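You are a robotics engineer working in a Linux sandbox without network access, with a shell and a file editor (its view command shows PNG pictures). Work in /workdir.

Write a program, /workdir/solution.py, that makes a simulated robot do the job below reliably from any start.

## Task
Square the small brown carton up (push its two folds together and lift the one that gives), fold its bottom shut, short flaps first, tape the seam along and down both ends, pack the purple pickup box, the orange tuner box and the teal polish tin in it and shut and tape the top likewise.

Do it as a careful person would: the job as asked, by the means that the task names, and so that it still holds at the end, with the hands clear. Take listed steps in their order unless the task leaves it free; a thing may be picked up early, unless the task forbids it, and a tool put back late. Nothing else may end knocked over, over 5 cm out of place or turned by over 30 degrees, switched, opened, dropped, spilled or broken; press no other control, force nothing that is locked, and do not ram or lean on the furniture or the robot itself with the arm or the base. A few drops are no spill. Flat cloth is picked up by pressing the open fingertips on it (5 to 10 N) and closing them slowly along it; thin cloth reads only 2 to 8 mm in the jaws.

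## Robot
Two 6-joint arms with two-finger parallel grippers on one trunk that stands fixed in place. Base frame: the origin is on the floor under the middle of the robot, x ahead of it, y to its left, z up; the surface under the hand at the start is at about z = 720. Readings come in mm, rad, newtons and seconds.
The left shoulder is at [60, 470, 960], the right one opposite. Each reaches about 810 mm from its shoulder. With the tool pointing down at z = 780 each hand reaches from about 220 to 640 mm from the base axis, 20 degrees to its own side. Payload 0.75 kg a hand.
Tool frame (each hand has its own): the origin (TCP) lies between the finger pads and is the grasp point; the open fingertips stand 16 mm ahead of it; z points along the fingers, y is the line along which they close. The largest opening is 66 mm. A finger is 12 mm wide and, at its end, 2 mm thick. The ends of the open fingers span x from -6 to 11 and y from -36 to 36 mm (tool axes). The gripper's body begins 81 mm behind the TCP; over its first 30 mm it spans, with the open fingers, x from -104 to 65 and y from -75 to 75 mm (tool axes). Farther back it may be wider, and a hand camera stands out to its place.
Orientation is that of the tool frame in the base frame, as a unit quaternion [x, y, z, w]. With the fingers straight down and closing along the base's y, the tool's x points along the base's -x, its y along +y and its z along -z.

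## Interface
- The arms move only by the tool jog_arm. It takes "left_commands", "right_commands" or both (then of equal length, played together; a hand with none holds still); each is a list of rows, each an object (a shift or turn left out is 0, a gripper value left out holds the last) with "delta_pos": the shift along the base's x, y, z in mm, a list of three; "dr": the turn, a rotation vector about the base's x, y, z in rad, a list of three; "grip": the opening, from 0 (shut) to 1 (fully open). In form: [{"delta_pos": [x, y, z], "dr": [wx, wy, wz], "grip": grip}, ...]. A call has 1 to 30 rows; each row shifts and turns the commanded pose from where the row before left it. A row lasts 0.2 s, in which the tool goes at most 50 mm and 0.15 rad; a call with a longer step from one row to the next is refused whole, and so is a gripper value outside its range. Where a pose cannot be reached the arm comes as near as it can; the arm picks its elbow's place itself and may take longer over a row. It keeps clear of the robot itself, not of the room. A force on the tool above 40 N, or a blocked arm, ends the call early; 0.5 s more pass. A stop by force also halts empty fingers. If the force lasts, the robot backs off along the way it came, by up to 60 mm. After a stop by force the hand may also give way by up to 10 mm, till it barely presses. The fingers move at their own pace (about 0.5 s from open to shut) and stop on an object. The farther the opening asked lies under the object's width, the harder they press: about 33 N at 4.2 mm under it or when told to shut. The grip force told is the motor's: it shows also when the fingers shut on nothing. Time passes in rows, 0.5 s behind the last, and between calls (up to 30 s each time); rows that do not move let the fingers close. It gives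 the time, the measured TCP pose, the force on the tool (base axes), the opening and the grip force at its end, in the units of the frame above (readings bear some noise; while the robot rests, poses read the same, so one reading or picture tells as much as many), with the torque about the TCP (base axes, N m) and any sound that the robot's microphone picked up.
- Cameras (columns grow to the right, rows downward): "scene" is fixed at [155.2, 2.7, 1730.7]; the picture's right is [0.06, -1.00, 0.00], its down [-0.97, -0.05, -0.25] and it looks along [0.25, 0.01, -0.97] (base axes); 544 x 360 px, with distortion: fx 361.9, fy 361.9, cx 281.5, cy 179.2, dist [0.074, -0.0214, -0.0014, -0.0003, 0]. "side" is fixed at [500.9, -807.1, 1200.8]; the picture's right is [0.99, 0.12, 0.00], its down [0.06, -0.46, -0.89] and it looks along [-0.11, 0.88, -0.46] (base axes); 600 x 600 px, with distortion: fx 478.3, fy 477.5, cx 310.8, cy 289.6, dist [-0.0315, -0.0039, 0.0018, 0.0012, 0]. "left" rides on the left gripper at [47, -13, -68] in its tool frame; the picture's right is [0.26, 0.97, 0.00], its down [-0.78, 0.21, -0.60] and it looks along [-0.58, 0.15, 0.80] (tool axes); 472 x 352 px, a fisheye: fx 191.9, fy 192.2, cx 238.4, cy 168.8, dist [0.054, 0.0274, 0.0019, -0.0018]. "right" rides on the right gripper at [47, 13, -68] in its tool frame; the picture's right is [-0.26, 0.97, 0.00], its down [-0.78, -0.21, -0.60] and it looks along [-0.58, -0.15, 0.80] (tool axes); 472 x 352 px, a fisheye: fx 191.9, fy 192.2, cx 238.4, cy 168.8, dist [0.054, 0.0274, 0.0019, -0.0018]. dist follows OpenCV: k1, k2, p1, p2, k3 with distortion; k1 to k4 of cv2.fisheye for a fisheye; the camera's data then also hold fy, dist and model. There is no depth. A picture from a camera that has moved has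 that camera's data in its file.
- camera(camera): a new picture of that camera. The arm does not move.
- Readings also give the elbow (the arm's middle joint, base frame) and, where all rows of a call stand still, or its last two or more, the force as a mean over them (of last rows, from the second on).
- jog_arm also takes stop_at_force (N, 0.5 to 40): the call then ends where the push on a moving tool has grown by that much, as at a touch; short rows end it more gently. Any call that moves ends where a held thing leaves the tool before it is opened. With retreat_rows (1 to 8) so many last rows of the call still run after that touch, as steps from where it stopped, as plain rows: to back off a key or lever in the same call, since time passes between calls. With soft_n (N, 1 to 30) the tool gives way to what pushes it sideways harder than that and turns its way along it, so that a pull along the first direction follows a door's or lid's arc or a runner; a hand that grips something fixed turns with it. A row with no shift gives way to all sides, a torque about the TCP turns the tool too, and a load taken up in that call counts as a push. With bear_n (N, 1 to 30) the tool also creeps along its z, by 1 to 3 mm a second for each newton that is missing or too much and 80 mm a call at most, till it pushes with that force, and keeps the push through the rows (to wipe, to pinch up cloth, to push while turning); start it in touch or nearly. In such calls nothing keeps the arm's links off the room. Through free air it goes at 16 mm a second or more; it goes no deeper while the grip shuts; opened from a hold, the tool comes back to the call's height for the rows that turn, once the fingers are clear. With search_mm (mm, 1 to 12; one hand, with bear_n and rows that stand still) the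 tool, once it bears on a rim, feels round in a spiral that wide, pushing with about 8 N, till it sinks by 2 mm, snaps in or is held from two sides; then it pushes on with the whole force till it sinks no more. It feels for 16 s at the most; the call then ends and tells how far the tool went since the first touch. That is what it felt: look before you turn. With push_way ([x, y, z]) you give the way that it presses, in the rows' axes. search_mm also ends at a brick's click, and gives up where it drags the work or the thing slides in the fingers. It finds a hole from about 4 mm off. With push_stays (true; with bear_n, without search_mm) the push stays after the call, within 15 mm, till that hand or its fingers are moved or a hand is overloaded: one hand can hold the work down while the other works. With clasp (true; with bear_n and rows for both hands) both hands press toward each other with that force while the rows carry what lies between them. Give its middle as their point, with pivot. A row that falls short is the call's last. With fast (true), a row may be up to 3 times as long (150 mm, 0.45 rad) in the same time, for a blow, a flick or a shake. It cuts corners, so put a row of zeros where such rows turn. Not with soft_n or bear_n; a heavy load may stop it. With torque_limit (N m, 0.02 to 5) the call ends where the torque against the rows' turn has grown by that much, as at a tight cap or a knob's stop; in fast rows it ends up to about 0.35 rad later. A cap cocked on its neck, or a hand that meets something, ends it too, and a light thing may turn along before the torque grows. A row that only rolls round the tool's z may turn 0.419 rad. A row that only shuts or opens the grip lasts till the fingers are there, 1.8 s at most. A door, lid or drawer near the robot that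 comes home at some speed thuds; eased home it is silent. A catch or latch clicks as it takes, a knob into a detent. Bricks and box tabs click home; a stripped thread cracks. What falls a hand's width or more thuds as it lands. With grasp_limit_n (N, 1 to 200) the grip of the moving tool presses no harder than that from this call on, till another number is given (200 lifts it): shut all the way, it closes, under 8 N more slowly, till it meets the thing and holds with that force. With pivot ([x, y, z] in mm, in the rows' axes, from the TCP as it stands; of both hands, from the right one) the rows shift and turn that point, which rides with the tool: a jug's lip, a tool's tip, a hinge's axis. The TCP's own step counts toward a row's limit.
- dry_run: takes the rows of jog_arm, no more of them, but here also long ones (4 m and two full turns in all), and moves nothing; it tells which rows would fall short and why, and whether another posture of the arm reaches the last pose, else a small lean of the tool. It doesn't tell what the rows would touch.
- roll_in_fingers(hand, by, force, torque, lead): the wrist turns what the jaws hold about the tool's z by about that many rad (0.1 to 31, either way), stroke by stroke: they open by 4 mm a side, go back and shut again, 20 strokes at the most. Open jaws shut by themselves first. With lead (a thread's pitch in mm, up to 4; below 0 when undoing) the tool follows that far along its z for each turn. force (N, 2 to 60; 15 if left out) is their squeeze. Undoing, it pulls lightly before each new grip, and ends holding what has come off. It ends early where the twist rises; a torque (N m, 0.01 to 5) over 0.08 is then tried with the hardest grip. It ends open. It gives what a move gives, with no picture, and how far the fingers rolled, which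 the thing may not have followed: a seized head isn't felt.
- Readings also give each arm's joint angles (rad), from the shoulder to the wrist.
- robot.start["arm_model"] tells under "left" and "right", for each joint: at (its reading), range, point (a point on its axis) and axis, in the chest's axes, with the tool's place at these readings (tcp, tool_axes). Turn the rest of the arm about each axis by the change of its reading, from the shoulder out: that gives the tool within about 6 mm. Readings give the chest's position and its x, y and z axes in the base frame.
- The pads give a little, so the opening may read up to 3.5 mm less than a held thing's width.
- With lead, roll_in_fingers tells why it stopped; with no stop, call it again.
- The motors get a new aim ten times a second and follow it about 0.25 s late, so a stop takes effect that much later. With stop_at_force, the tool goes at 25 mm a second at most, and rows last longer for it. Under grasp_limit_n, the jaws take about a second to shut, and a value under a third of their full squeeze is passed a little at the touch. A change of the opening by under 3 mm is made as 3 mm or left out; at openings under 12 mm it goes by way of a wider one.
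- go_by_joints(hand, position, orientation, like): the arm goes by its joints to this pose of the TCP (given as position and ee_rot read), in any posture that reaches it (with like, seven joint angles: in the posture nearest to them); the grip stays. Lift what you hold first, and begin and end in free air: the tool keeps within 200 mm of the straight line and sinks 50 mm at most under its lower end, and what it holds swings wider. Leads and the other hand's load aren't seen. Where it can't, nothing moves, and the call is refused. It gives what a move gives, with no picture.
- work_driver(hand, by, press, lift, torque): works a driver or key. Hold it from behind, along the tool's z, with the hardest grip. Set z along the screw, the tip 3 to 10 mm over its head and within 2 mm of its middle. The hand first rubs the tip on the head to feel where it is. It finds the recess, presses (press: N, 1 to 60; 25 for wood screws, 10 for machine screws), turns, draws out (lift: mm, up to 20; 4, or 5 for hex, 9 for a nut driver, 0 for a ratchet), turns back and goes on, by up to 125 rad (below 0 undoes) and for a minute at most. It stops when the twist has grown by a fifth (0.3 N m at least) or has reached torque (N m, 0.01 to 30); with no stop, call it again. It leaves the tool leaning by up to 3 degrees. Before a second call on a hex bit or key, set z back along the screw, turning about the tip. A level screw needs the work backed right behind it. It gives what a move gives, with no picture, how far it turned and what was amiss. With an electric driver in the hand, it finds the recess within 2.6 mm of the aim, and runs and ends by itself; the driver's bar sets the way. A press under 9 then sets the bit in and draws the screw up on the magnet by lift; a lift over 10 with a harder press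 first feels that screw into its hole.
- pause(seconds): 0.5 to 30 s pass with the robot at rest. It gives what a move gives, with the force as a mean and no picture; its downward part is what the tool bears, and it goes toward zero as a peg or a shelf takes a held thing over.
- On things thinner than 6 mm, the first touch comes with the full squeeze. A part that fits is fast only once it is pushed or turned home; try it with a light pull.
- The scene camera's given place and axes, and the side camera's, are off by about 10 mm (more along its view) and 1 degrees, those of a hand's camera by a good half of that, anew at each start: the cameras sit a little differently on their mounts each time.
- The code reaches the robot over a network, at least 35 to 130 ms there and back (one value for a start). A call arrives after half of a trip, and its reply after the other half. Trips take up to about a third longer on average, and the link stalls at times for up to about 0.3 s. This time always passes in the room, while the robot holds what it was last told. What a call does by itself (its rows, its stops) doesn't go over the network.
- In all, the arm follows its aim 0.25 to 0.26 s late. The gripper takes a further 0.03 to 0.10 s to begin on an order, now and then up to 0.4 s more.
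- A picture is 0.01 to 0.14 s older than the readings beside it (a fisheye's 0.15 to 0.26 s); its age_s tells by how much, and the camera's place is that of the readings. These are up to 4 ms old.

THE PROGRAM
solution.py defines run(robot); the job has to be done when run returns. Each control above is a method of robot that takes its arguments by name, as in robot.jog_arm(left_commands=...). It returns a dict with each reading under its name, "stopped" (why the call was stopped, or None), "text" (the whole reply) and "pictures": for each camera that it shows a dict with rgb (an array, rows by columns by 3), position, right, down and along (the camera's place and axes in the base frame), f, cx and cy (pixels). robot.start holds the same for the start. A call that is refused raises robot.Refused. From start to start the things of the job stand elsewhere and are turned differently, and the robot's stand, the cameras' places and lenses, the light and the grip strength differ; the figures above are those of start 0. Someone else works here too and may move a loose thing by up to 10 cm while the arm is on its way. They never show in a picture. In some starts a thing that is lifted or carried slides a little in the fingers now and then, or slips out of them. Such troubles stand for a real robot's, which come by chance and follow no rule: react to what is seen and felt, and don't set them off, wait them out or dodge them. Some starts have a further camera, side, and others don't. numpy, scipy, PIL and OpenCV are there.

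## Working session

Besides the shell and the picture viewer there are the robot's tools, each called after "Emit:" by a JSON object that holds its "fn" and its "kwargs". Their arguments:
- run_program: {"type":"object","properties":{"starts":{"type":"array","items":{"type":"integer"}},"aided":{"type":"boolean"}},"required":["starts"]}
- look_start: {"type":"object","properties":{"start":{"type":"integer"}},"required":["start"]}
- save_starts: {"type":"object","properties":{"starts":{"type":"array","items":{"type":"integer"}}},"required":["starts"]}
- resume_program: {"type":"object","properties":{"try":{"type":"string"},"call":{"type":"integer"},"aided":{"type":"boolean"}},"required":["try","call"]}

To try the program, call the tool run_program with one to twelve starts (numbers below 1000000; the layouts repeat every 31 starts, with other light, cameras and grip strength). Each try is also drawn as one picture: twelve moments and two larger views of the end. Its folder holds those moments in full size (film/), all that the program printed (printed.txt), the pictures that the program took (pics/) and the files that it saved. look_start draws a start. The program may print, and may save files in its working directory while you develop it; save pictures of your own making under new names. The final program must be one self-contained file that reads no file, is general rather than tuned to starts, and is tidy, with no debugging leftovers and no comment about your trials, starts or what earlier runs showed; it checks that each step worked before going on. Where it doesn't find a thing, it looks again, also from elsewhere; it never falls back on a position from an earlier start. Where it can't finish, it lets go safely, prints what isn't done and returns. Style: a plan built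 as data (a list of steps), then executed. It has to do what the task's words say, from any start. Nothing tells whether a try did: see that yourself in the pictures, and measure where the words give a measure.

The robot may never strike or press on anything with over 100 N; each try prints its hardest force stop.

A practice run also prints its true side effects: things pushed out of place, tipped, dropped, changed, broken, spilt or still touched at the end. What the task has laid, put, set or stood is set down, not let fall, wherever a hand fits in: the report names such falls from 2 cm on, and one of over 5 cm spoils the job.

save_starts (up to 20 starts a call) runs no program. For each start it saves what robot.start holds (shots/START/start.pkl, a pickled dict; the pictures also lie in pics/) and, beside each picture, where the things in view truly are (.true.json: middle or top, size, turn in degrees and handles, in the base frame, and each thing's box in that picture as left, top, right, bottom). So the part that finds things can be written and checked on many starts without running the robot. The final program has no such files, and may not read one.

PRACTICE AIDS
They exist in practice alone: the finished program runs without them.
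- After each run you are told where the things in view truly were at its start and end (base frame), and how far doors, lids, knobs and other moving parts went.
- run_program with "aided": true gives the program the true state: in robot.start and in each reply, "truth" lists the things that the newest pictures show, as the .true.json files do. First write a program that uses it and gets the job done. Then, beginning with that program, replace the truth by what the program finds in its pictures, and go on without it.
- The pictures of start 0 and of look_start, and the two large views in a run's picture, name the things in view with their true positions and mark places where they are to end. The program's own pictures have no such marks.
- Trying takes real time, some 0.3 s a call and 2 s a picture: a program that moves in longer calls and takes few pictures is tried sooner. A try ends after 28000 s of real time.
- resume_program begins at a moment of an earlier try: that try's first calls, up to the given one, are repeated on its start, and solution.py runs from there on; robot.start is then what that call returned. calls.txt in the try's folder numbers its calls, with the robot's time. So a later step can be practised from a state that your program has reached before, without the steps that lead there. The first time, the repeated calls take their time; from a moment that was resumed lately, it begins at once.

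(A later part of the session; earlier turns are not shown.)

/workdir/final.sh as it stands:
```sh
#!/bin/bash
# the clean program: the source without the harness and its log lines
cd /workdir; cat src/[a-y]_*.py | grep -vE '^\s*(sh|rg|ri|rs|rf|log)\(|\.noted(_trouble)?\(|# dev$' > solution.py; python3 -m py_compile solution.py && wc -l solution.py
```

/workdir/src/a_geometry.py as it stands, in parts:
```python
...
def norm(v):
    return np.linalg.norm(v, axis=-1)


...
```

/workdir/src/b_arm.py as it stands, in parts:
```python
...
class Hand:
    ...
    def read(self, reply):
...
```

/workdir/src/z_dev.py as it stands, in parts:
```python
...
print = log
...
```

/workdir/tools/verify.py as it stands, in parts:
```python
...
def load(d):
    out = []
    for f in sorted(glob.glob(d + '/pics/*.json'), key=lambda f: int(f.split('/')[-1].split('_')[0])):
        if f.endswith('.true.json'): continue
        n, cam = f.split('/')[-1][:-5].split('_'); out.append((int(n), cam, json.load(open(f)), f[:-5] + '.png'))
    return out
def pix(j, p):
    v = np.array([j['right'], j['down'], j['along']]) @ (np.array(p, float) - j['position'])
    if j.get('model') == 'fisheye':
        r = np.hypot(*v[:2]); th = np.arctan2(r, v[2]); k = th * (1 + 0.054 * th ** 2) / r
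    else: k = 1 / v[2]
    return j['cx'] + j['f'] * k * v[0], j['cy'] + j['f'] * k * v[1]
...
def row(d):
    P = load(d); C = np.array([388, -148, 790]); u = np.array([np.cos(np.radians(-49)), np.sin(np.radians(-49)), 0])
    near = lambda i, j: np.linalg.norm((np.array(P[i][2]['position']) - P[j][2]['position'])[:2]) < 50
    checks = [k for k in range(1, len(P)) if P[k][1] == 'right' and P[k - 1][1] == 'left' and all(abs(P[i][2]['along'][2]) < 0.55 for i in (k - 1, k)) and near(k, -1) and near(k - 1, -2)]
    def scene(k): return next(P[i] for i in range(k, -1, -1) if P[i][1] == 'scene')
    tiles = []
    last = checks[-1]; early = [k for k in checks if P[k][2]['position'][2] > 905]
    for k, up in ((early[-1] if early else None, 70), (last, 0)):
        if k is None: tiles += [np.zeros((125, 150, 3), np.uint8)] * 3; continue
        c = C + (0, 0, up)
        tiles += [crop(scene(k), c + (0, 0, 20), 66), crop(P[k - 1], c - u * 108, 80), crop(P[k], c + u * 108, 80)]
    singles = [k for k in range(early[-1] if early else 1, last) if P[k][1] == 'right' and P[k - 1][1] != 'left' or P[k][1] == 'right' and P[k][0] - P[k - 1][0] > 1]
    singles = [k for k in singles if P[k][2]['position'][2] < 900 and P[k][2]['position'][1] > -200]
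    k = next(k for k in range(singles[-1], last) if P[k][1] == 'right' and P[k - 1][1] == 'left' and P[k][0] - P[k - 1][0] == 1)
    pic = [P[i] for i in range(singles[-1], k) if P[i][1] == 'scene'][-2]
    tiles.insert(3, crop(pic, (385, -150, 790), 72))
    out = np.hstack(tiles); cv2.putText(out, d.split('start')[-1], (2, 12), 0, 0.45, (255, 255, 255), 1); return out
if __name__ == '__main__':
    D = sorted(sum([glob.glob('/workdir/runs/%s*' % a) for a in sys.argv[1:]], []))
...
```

```bash
cd /workdir && awk '$1>=495 && $1<=600' runs/105_start3091/log.txt | cut -c1-220; echo ------; awk '$1>=820 && $1<=902' runs/105_start3094/log.txt | cut -c1-170
```

```text
497  look purple m0.75 n59 err [2 -1 0]
501  look purple m0.76 n59 err [2 -1 -1]
501  spot [340 45 230] 0 -24 12 2.61
505  close purple box 1.23 [1 -1 0]
509 astride l e[1 1 -2] f[-5 3 1] o66 in [-7 -3 8] C [-155 359] z [729.0, 769.0] tilt 0 dy0 C[419 -191] d-52 
510 held l e[1 0 -2] f[-2 0 2] o57 in [-6 -3 8] C [-154 360] z [729.0, 769.0] tilt 0 dy0 C[419 -191] d-52 
511  ! stopped in row 7 (left hand): the arm was blocked; the commanded pose is now the measured one 
511 pack the purple box: stopped in row 7 (left hand): the arm was blocked; the commanded pose is now the measured one
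511 TROUBLE [('pack', 2676), ('pass_on', 2628), ('move', 386), ('send', 361)] 
516  l e[1 1 0] f[-3 3 -1] o54 r e[0 0 0] f[0 -1 1] C[419 -191 772] d-52 th87 B[90 0 90 90]
522 low l e[-1 5 -4] f[6 -4 -6] o54 in [0 -3 3] C [-160 365] z [739.0, 787.0] tilt 7 dy1 C[419 -191] d-52 
527 down l e[0 0 3] f[-7 5 3] o54 in [0 -3 3] C [-160 368] z [729.0, 776.0] tilt 7 dy1 C[419 -191] d-52 
528 open l e[2 2 2] f[-6 4 1] o66 in [-3 -2 5] C [-160 368] z [729.0, 769.0] tilt 0 dy0 C[419 -191] d-52 
533  look carton m0.64 n186 err [1 0 0] th0 [2 -2 0 2] C[419 -191 772] d-52 th87
537  look purple m0.69 n56 err [5 -1 -1]
541  look purple m0.73 n58 err [2 -1 0]
541  spot [340 45 230] 0 -24 12 2.00
545  close purple box 1.29 [1 0 0]
548 astride l e[0 0 -1] f[-5 3 2] o66 in [-5 -3 9] C [-163 366] z [729.0, 769.0] tilt 0 dy0 C[419 -191] d-52 
549 held l e[2 -1 -1] f[-2 1 3] o58 in [-6 -4 8] C [-162 367] z [729.0, 769.0] tilt 0 dy0 C[419 -191] d-52 
551 low l e[0 0 0] f[-2 3 -1] o57 in [-6 -4 10] C [-238 80] z [720.0, 780.0] tilt 12 dy1 C[419 -191] d-52 
554 down l e[3 -1 -1] f[-2 4 2] o55 in [-5 -4 8] C [-231 81] z [720.0, 763.0] tilt 3 dy0 C[419 -191] d-52 
555 open l e[4 -1 -1] f[-1 1 0] o66 in [-7 -4 9] C [-231 81] z [720.0, 760.0] tilt 0 dy1 C[419 -191] d-52 
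562  look purple m0.80 n37 err [2 0 -1]
566  look purple m0.79 n37 err [2 0 -1]
570  close purple box 1.43 [-1 0 0]
573 astride r e[0 1 1] f[-1 -4 1] o66 in [27 1 6] C [-231 81] z [720.0, 760.0] tilt 0 dy1 C[419 -191] d-52 
574 held r e[1 2 1] f[-3 -6 3] o54 in [28 2 6] C [-232 82] z [720.0, 760.0] tilt 0 dy0 C[419 -191] d-52 
577 over r e[-1 0 -1] f[4 3 -3] o54 in [26 3 5] C [10 6] z [908.0, 950.0] tilt 1 dy0 C[419 -191] d-52 
579 inside r e[1 0 1] f[-2 -2 -2] o54 in [27 3 5] C [11 7] z [796.0, 837.0] tilt 1 dy1 C[419 -191] d-52 
581 down r e[-2 0 2] f[0 0 -1] o54 in [27 2 5] C [10 4] z [737.0, 778.0] tilt 1 dy0 C[419 -191] d-52 
582 open r e[-3 0 1] f[-1 -1 1] o66 in [32 3 16] C [9 4] z [724.0, 767.0] tilt 4 dy0 C[419 -191] d-52 
586 again r e[-1 1 -1] f[0 0 5] o54 in [30 1 13] C [9 4] z [724.0, 767.0] tilt 4 dy0 C[419 -191] d-52 
587 at end r e[-1 1 -2] f[-2 -2 -2] o54 in [29 1 12] C [58 7] z [732.0, 790.0] tilt 21 dy0 C[419 -191] d-52 
588 open r e[-1 1 -2] f[-2 -2 1] o66 in [34 4 26] C [62 7] z [727.0, 767.0] tilt 0 dy-1 C[419 -190] d-52 
593  look carton m0.65 n185 err [1 1 0] th0 [3 -2 0 2] C[419 -190 772] d-52 th88
594  look purple m0.75 n28 err [1 1 0]
594 == 9 pack the orange box t1119
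598  look orange m0.73 n62 err [2 -1 -1]
------
820  look carton m0.56 n165 err [0 4 -1] th-1 [0 0 0 0] C[389 -147 772] d-51 th87 B[90 0 90 0]
823  look gun m0.74 n0 roller err [-2 2 -1] [1 1 1]
825 (-140 -56 -15 0 0 -3) R[-134 -5 -55] L-17 t2 y0 in [15 -3 5] [-1 1 -1] e[1 1 1] f[1 -2 -2] o22 C[389 -147] d-51 
826  ! heard: rip
826 (-120 -56 -15 4 0 -1) R[-120 3 -60] L-16 t2 y4 in [16 -4 5] [-3 1 5] e[-6 -1 -2] f[-8 3 -5] o23 C[389 -147] d-51 
827 (-120 -56 -15 8 0 2) R[-119 0 -61] L-16 t2 y2 in [17 -4 6] [-9 -1 11] e[-1 0 -1] f[-8 0 -3] o25 C[389 -147] d-51 
828  ! heard: snap, rip, rip
828 (-120 -4 -15 8 0 6) R[-119 1 -10] L-15 t2 y-3 in [18 -5 5] [-13 -2 12] e[3 2 0] f[-8 1 -7] o26 C[389 -147] d-51 
829 (-120 -4 -14 0 0 0) R[-123 18 -14] L-14 t-4 y0 in [21 -5 9] [-3 7 1] e[-3 3 0] f[-2 3 -5] o22 C[389 -147] d-51 
830 (-135 24 -14) R[-134 19 15] L-14 t-4 y1 in [20 -4 8] [-2 7 1] e[-1 3 -1] f[-1 0 -7] o22 C[389 -147] d-51 
832  look gun m2.81 n0 roller err [-4 3 4] [1 0 0]
835 (-85 24 -6 0 0 2) R[-78 3 20] L-6 t1 y-1 in [21 -5 9] [-2 7 1] e[1 -1 0] f[-2 5 -4] o22 C[389 -147] d-51 
836  ! heard: rip
836 (-85 11 -6 0 6 3) R[-77 -1 12] L-7 t2 y-2 in [20 -4 9] [-2 5 -1] e[0 1 2] f[-2 1 8] o22 C[389 -147] d-51 
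837  ! heard: rip
837 (-60 11 0 1 8 5) R[-47 -4 12] L-2 t3 y0 in [20 -4 10] [-1 5 -1] e[3 -3 3] f[-1 3 5] o22 C[389 -147] d-51 
838  ! heard: rip
838 (-12 11 0 1 8 5) R[-1 -5 12] L-2 t3 y-3 in [21 -4 11] [-4 5 -1] e[1 -3 3] f[-1 1 5] o22 C[389 -147] d-51 
839 (-12 11 0 0 8 4) R[-2 -3 12] L-1 t3 y0 in [21 -3 10] [-1 5 -1] e[2 -1 3] f[1 3 5] o22 C[389 -147] d-51 
847 held (-55, 60, -45) l e[2 6 3] f[4 -6 23] o0 C[389 -147 772] d-51 th87 B[90 0 0 0]
848  ! heard: rip, rip
848 (40 11 10 1 8 2) R[48 -7 12] L8 t5 y0 in [21 -3 11] [-2 4 -1] e[-2 1 3] f[-2 -2 6] o22 C[389 -147] d-51 
849  ! heard: rip, rip
849 (70 11 28 2 8 2) R[79 -9 12] L27 t4 y5 in [19 -3 11] [-1 2 3] e[1 0 3] f[-3 -2 7] o22 C[389 -147] d-51 
850  ! heard: rip
850 (88 11 45 1 7 3) R[93 -10 10] L45 t3 y7 in [18 -3 11] [0 2 4] e[0 -2 -1] f[-3 -2 3] o22 C[389 -146] d-51 
851 (108 11 53 1 7 4) R[150 -11 -26] L42 t0 y10 in [19 -2 11] [1 1 -3] e[16 -8 -21] f[-5 -3 -4] o22 C[389 -146] d-51 
852 (120 13 53 0 1 5) R[133 -8 2] L50 t4 y6 in [19 -2 11] [1 2 -3] e[0 1 -3] f[-4 -4 -4] o22 C[389 -146] d-51 
853 (144 8 53 0 0 2) R[153 -10 4] L52 t5 y5 in [18 -3 12] [0 2 -3] e[-1 2 1] f[-7 -4 -4] o22 C[389 -146] d-51 
855  look gun m0.03 n0 roller err [514 310 -576] [2 31 16]
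858 (144 -16 53 0 0 -1) R[151 -17 -26] L53 t5 y5 in [18 -3 12] [0 2 -3] e[-2 0 -5] f[6 5 -6] o22 C[389 -146] d-51 
859 (116 -16 54 0 0 1) R[122 -15 -26] L54 t5 y5 in [18 -2 12] [0 2 -3] e[-3 -2 -5] f[6 4 -5] o22 C[389 -146] d-51 
860 (120 -16 54 -3 0 3) R[122 -9 -17] L55 t7 y2 in [18 -3 11] [1 2 -5] e[-1 2 -1] f[2 -1 -4] o22 C[389 -147] d-51 
861  ! heard: rip
861 (120 -16 54 -4 0 3) R[122 -12 -22] L55 t8 y2 in [18 -3 12] [1 1 -7] e[-5 1 -3] f[7 2 -4] o23 C[389 -147] d-51 
862 (120 -16 54 -8 0 7) R[122 -19 -20] L55 t7 y7 in [19 -2 12] [7 -3 -11] e[-6 -1 -2] f[6 -1 -3] o24 C[389 -147] d-51 
863 (120 -35 54 -8 1 11) R[122 -19 -35] L56 t7 y9 in [19 -2 12] [9 -5 -12] e[-9 1 3] f[2 -4 -3] o25 C[389 -147] d-51 
864 (120 -62 48 -8 1 13) R[122 -20 -67] L50 t8 y9 in [19 -2 11] [9 -5 -12] e[-10 -1 -2] f[11 4 -5] o25 C[389 -147] d-51 
865  ! heard: snap
865 (120 -62 41 -7 0 12) R[124 -21 -66] L43 t9 y7 in [20 -2 11] [9 -5 -12] e[-8 0 -2] f[10 5 -6] o25 C[389 -147] d-51 
866 (120 -61 34 -7 0 12) R[126 -21 -57] L37 t10 y4 in [20 -2 12] [9 -5 -12] e[-5 0 6] f[11 2 -3] o25 C[389 -147] d-51 
867 (123 -60 26 -6 0 10) R[134 -19 -53] L28 t9 y3 in [20 -2 11] [9 -5 -13] e[-2 2 9] f[11 2 -1] o25 C[389 -147] d-51 
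868 (160 np.float64(-30) np.float64(38)) R[180 1 -44] L33 t1 y1 in [21 -1 14] [1 7 -6] e[-1 -1 0] f[-4 -4 -5] o23 C[389 -147] d-51 
869 (160 60 20) R[181 2 46] L15 t1 y1 in [22 0 14] [1 7 -7] e[-3 -1 -6] f[4 4 -4] o23 C[389 -147] d-51 
872 left off C[389 -147 772] d-51 th87 B[90 0 0 0]
876 over home R[-475 -245 -89] L18 t18 y-52 in [18 4 9] [1 4 -4] e[-1 0 1] f[4 -2 3] o22 C[389 -146] d-51 [0 90]
880 down R[-520 -215 -79] L88 t57 y-2 in [16 3 1] [3 -40 1] e[0 -1 -1] f[3 -1 0] o22 C[389 -147] d-51 
888  look gun m0.70 n210 err [-7 4 0]
890  look carton m0.62 n208 err [-1 3 -1] th0 [0 0 0 90] C[389 -146 772] d-51 th87 T[90 90 90 0]
891  stripe scene [75 76 73 74 73 72 73 73 72 72 72 73]
899  look carton m0.61 n346 err [-1 3 -1] th0 [0 0 0 0] C[389 -146 772] d-51 th87 B[90 0 0 0]
902  stripe left [89 88 87 90 89 90 89 88 90 87 52 10]
902  stripe right [80 80 82 81 82 82 82 83 83 84 84 85]
902 tape the top: the tape does not hold the seam and both ends
902 TROUBLE [('tape', 2436)] [(512, 'purple pickup box'), (648, 'purple pickup box'), (648, 'orange tuner box'), (648, 'teal polish tin'), (760, 'purple pickup box'), (76
```

```bash
cd /workdir && python3 tools/verify.py 105_start
```

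```text
Traceback (most recent call last):
  File "/workdir/tools/verify.py", line 37, in <module>
    cv2.imwrite('/workdir/view/m.png', np.vstack([row(d) for d in D]))
                                                  ~~~^^^
  File "/workdir/tools/verify.py", line 31, in row
    k = next(k for k in range(singles[-1], last) if P[k][1] == 'right' and P[k - 1][1] == 'left' and P[k][0] - P[k - 1][0] == 1)
                              ~~~~~~~^^^^
IndexError: list index out of range
```

View /workdir/view/m.png

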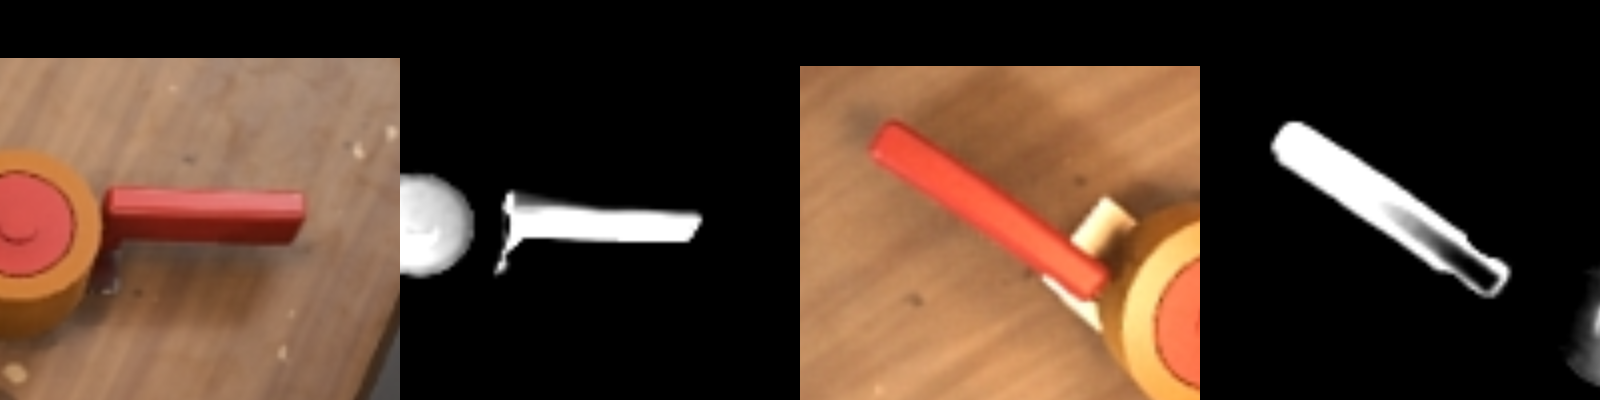

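```bash
cd /workdir && for d in runs/105_start*; do echo -n "$(ls $d/pics | grep -c png):$(ls $d/pics | grep png | sed 's/_.*//' | sort -n | head -1)-$(ls $d/pics | grep png | sed 's/_.*//' | sort -n | tail -1) "; done; echo; python3 - <<'EOF'
import sys; sys.argv=['x']
exec(open('/workdir/tools/verify.py').read().split("if __name__")[0])
for d in sorted(glob.glob('/workdir/runs/105_*')):
    try: row(d); print(d[-4:],'ok',end='; ')
    except Exception as e:
        P=load(d); print(d[-4:],repr(e),[(p[0],p[1][0],np.round(p[2]['position']).astype(int).tolist()) for p in P if p[1] in('left','right')][-14:])
EOF
```

```text
245:000-924 244:000-927 261:000-955 252:000-970 240:000-913 244:000-927 240:000-902 256:000-979 261:000-992 252:000-955 279:000-1074 264:000-1015 
3074 ok; 3080 IndexError('list index out of range') [(746, 'l', [243, 64, 924]), (747, 'r', [540, -336, 915]), (778, 'l', [257, -57, 964]), (779, 'r', [514, -239, 956]), (816, 'r', [229, -520, 1148]), (820, 'r', [402, -465, 914]), (837, 'l', [300, -52, 918]), (847, 'l', [305, -50, 865]), (850, 'l', [304, -50, 865]), (859, 'r', [457, -360, 1039]), (882, 'r', [155, 45, 978]), (916, 'r', [224, -521, 1150]), (926, 'l', [205, 85, 872]), (927, 'r', [544, -381, 866])]
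3084 ok; 3085 ok; 3087 IndexError('list index out of range') [(732, 'l', [238, 59, 917]), (733, 'r', [537, -335, 919]), (764, 'l', [254, -65, 962]), (765, 'r', [513, -236, 960]), (802, 'r', [234, -520, 1149]), (806, 'r', [446, -509, 916]), (823, 'l', [303, -56, 915]), (832, 'l', [304, -52, 862]), (835, 'l', [304, -52, 862]), (845, 'r', [464, -358, 1042]), (868, 'r', [155, 55, 977]), (902, 'r', [234, -521, 1153]), (912, 'l', [204, 81, 870]), (913, 'r', [550, -384, 870])]
3088 IndexError('list index out of range') [(753, 'l', [228, 54, 922]), (754, 'r', [536, -328, 918]), (785, 'l', [250, -64, 961]), (786, 'r', [516, -223, 958]), (819, 'r', [236, -517, 1147]), (823, 'r', [411, -434, 916]), (840, 'l', [294, -53, 913]), (850, 'l', [298, -52, 860]), (853, 'l', [298, -52, 860]), (861, 'r', [463, -352, 1043]), (883, 'r', [139, 44, 979]), (916, 'r', [230, -518, 1150]), (926, 'l', [198, 75, 871]), (927, 'r', [547, -376, 868])]
3089 IndexError('list index out of range') [(722, 'l', [233, 51, 924]), (723, 'r', [543, -328, 912]), (754, 'l', [251, -67, 960]), (755, 'r', [517, -231, 953]), (791, 'r', [231, -524, 1147]), (795, 'r', [444, -492, 914]), (813, 'l', [294, -57, 916]), (823, 'l', [296, -58, 862]), (826, 'l', [296, -58, 862]), (834, 'r', [466, -359, 1038]), (855, 'r', [151, 42, 986]), (891, 'r', [230, -524, 1148]), (901, 'l', [196, 73, 870]), (902, 'r', [556, -370, 863])]
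3090 IndexError('list index out of range') [(820, 'l', [254, -82, 966]), (821, 'r', [514, -254, 959]), (862, 'l', [200, 67, 873]), (863, 'r', [545, -387, 864]), (870, 'r', [228, -525, 1146]), (874, 'r', [475, -548, 917]), (890, 'l', [297, -66, 915]), (900, 'l', [300, -58, 866]), (903, 'l', [300, -58, 866]), (912, 'r', [460, -360, 1037]), (933, 'r', [154, 50, 990]), (968, 'r', [226, -524, 1149]), (978, 'l', [201, 67, 872]), (979, 'r', [544, -385, 866])]
3091 IndexError('list index out of range') [(814, 'l', [233, 57, 922]), (815, 'r', [546, -328, 911]), (846, 'l', [254, -61, 962]), (847, 'r', [514, -228, 953]), (884, 'r', [227, -525, 1149]), (888, 'r', [484, -476, 914]), (904, 'l', [296, -48, 916]), (913, 'l', [304, -49, 860]), (916, 'l', [304, -49, 860]), (925, 'r', [459, -353, 1030]), (946, 'r', [142, 42, 992]), (981, 'r', [222, -525, 1151]), (991, 'l', [197, 82, 872]), (992, 'r', [547, -373, 871])]
3093 IndexError('list index out of range') [(778, 'l', [236, 58, 916]), (779, 'r', [541, -338, 916]), (810, 'l', [251, -70, 962]), (811, 'r', [513, -244, 956]), (844, 'r', [234, -521, 1148]), (848, 'r', [383, -513, 916]), (865, 'l', [300, -62, 917]), (875, 'l', [296, -60, 861]), (878, 'l', [296, -60, 861]), (887, 'r', [460, -359, 1036]), (909, 'r', [158, 55, 979]), (944, 'r', [228, -519, 1150]), (954, 'l', [197, 80, 870]), (955, 'r', [542, -386, 868])]
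3094 IndexError('list index out of range') [(941, 'l', [228, 519, 1160]), (942, 'r', [236, -511, 1150]), (954, 'l', [214, 80, 874]), (955, 'r', [554, -373, 877]), (962, 'r', [235, -510, 1150]), (966, 'r', [421, -591, 918]), (983, 'l', [306, -46, 914]), (993, 'l', [312, -40, 860]), (996, 'l', [312, -40, 860]), (1006, 'r', [470, -348, 1054]), (1029, 'r', [151, 59, 976]), (1063, 'r', [237, -510, 1151]), (1073, 'l', [214, 81, 874]), (1074, 'r', [554, -373, 876])]
3096 IndexError('list index out of range') [(849, 'l', [300, -56, 864]), (857, 'r', [453, -360, 1043]), (881, 'l', [300, -55, 864]), (882, 'r', [365, -222, 1078]), (907, 'r', [220, -515, 1151]), (910, 'r', [473, -514, 918]), (926, 'l', [294, -58, 920]), (936, 'l', [298, -52, 864]), (939, 'l', [298, -51, 864]), (948, 'r', [456, -360, 1049]), (969, 'r', [167, 46, 986]), (1004, 'r', [218, -517, 1153]), (1014, 'l', [198, 82, 874]), (1015, 'r', [540, -386, 877])]
```

```bash
cd /workdir && python3 - <<'EOF'
s=open('tools/verify.py').read()
s=s.replace("early = [k for k in checks if P[k][2]['position'][2] > 905]","early = [k for k in checks if all(np.linalg.norm(np.array(P[k - i][2]['position']) - P[last - i][2]['position'] - (0, 0, 70)) < 26 for i in (0, 1)) and P[k][0] < P[last][0] - 250]")
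s=s.replace("np.vstack([row(d) for d in D])","np.vstack([safe(d) for d in D])").replace("if __name__","def safe(d):\n    try: return row(d)\n    except Exception as e: print(d, repr(e)); return np.zeros((125, 1050, 3), np.uint8)\nif __name__")
open('tools/verify.py','w').write(s)
EOF
python3 tools/verify.py 105_start
```

```text
(no output)
```

View /workdir/view/m.png

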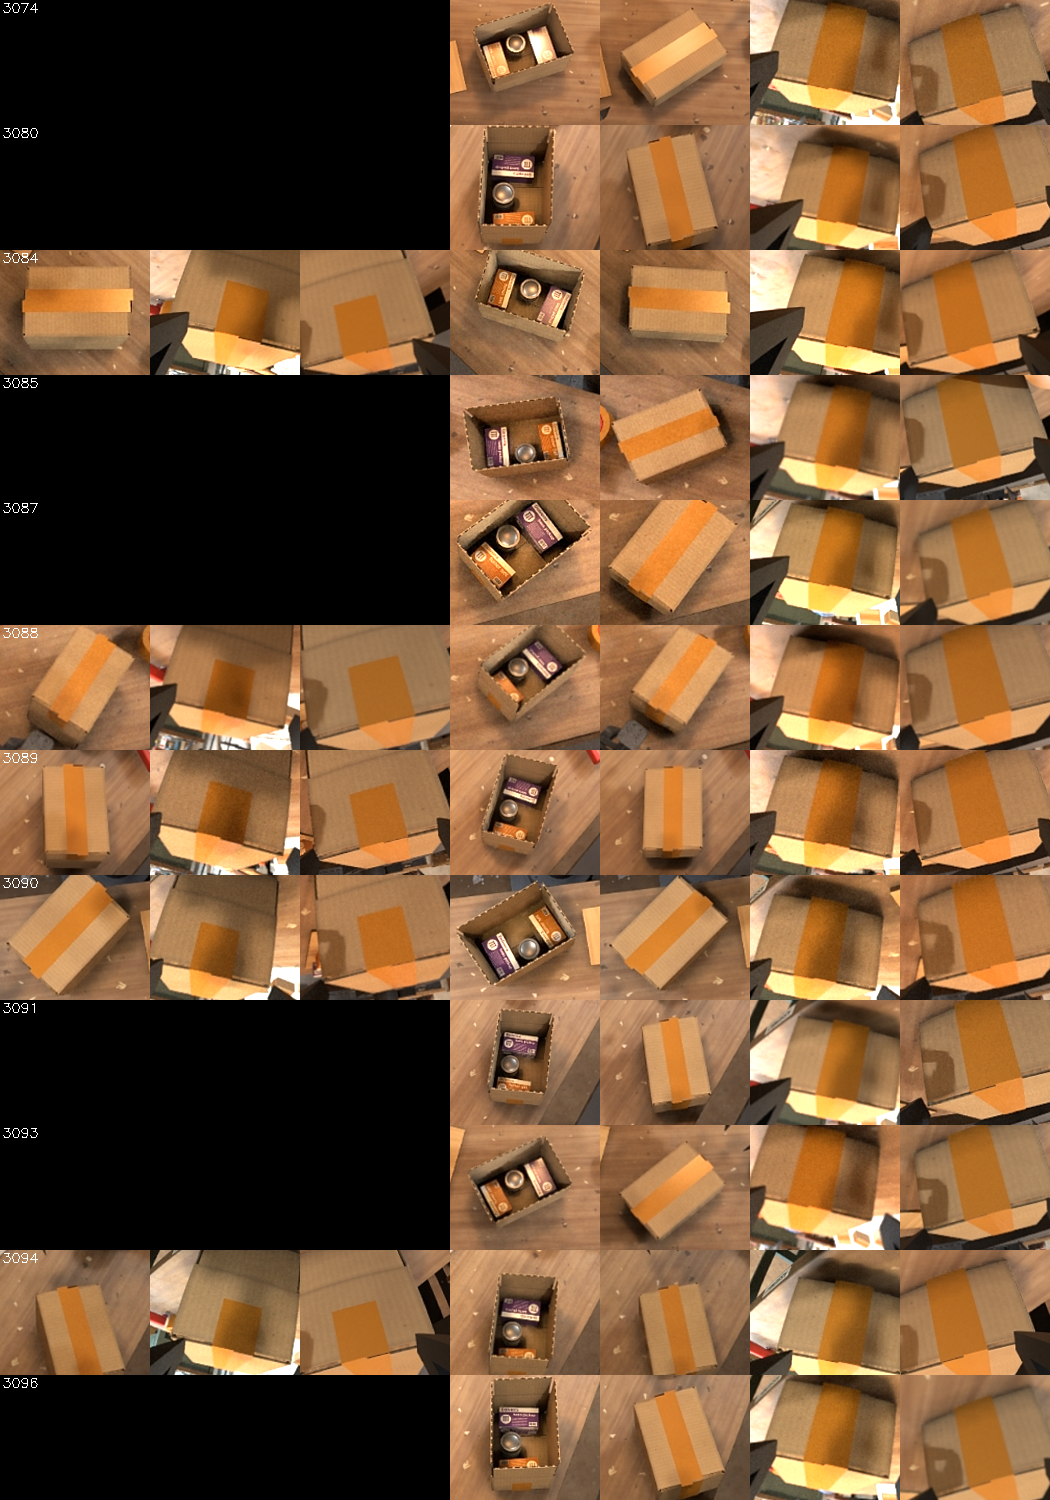

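```bash
cd /workdir && python3 - <<'EOF'
s=open('tools/verify.py').read()
s=s.replace("early = [k for k in checks if all(np.linalg.norm(np.array(P[k - i][2]['position']) - P[last - i][2]['position'] - (0, 0, 70)) < 26 for i in (0, 1)) and P[k][0] < P[last][0] - 250]","early = [k for k in checks if all(np.dot(P[k - i][2]['along'], P[last - i][2]['along']) > 0.985 and P[k - i][2]['position'][2] > P[last - i][2]['position'][2] + 45 for i in (0, 1)) and P[k][0] < P[last][0] - 250]")
s=s.replace("near = lambda i, j: np.linalg.norm((np.array(P[i][2]['position']) - P[j][2]['position'])[:2]) < 50","near = lambda i, j: np.linalg.norm((np.array(P[i][2]['position']) - P[j][2]['position'])[:2]) < 70")
open('tools/verify.py','w').write(s)
EOF
python3 tools/verify.py 105_start; python3 -c "
import cv2; im=cv2.imread('/workdir/view/m.png'); print([(im[k*125+30:k*125+120,20:140].mean()>5) for k in range(12)])"; cp -r src bak_src_105; ./final.sh; cp solution.py sol_106.py; grep -n "log(\|noted\|SPY\|open(\|pickle\|truth" solution.py | head; md5sum solution.py
```

```text
[np.True_, np.True_, np.True_, np.True_, np.True_, np.True_, np.True_, np.True_, np.True_, np.True_, np.True_, np.True_]
2839 solution.py
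552:        red, green, blue = np.log(cv2.GaussianBlur(self.rgb.astype(np.float32), (0, 0), 0.7) + 6).transpose(2, 0, 1)
588:        weakest = np.log(self.rgb.min(2) + 6.0)
702:    score = np.log((found + 0.15) / 0.4).sum() - 0.5 * (((values - guess)[free] / spread[free]) ** 2).sum()
a3c54bb04296a9618e532e854efff925  solution.py
```

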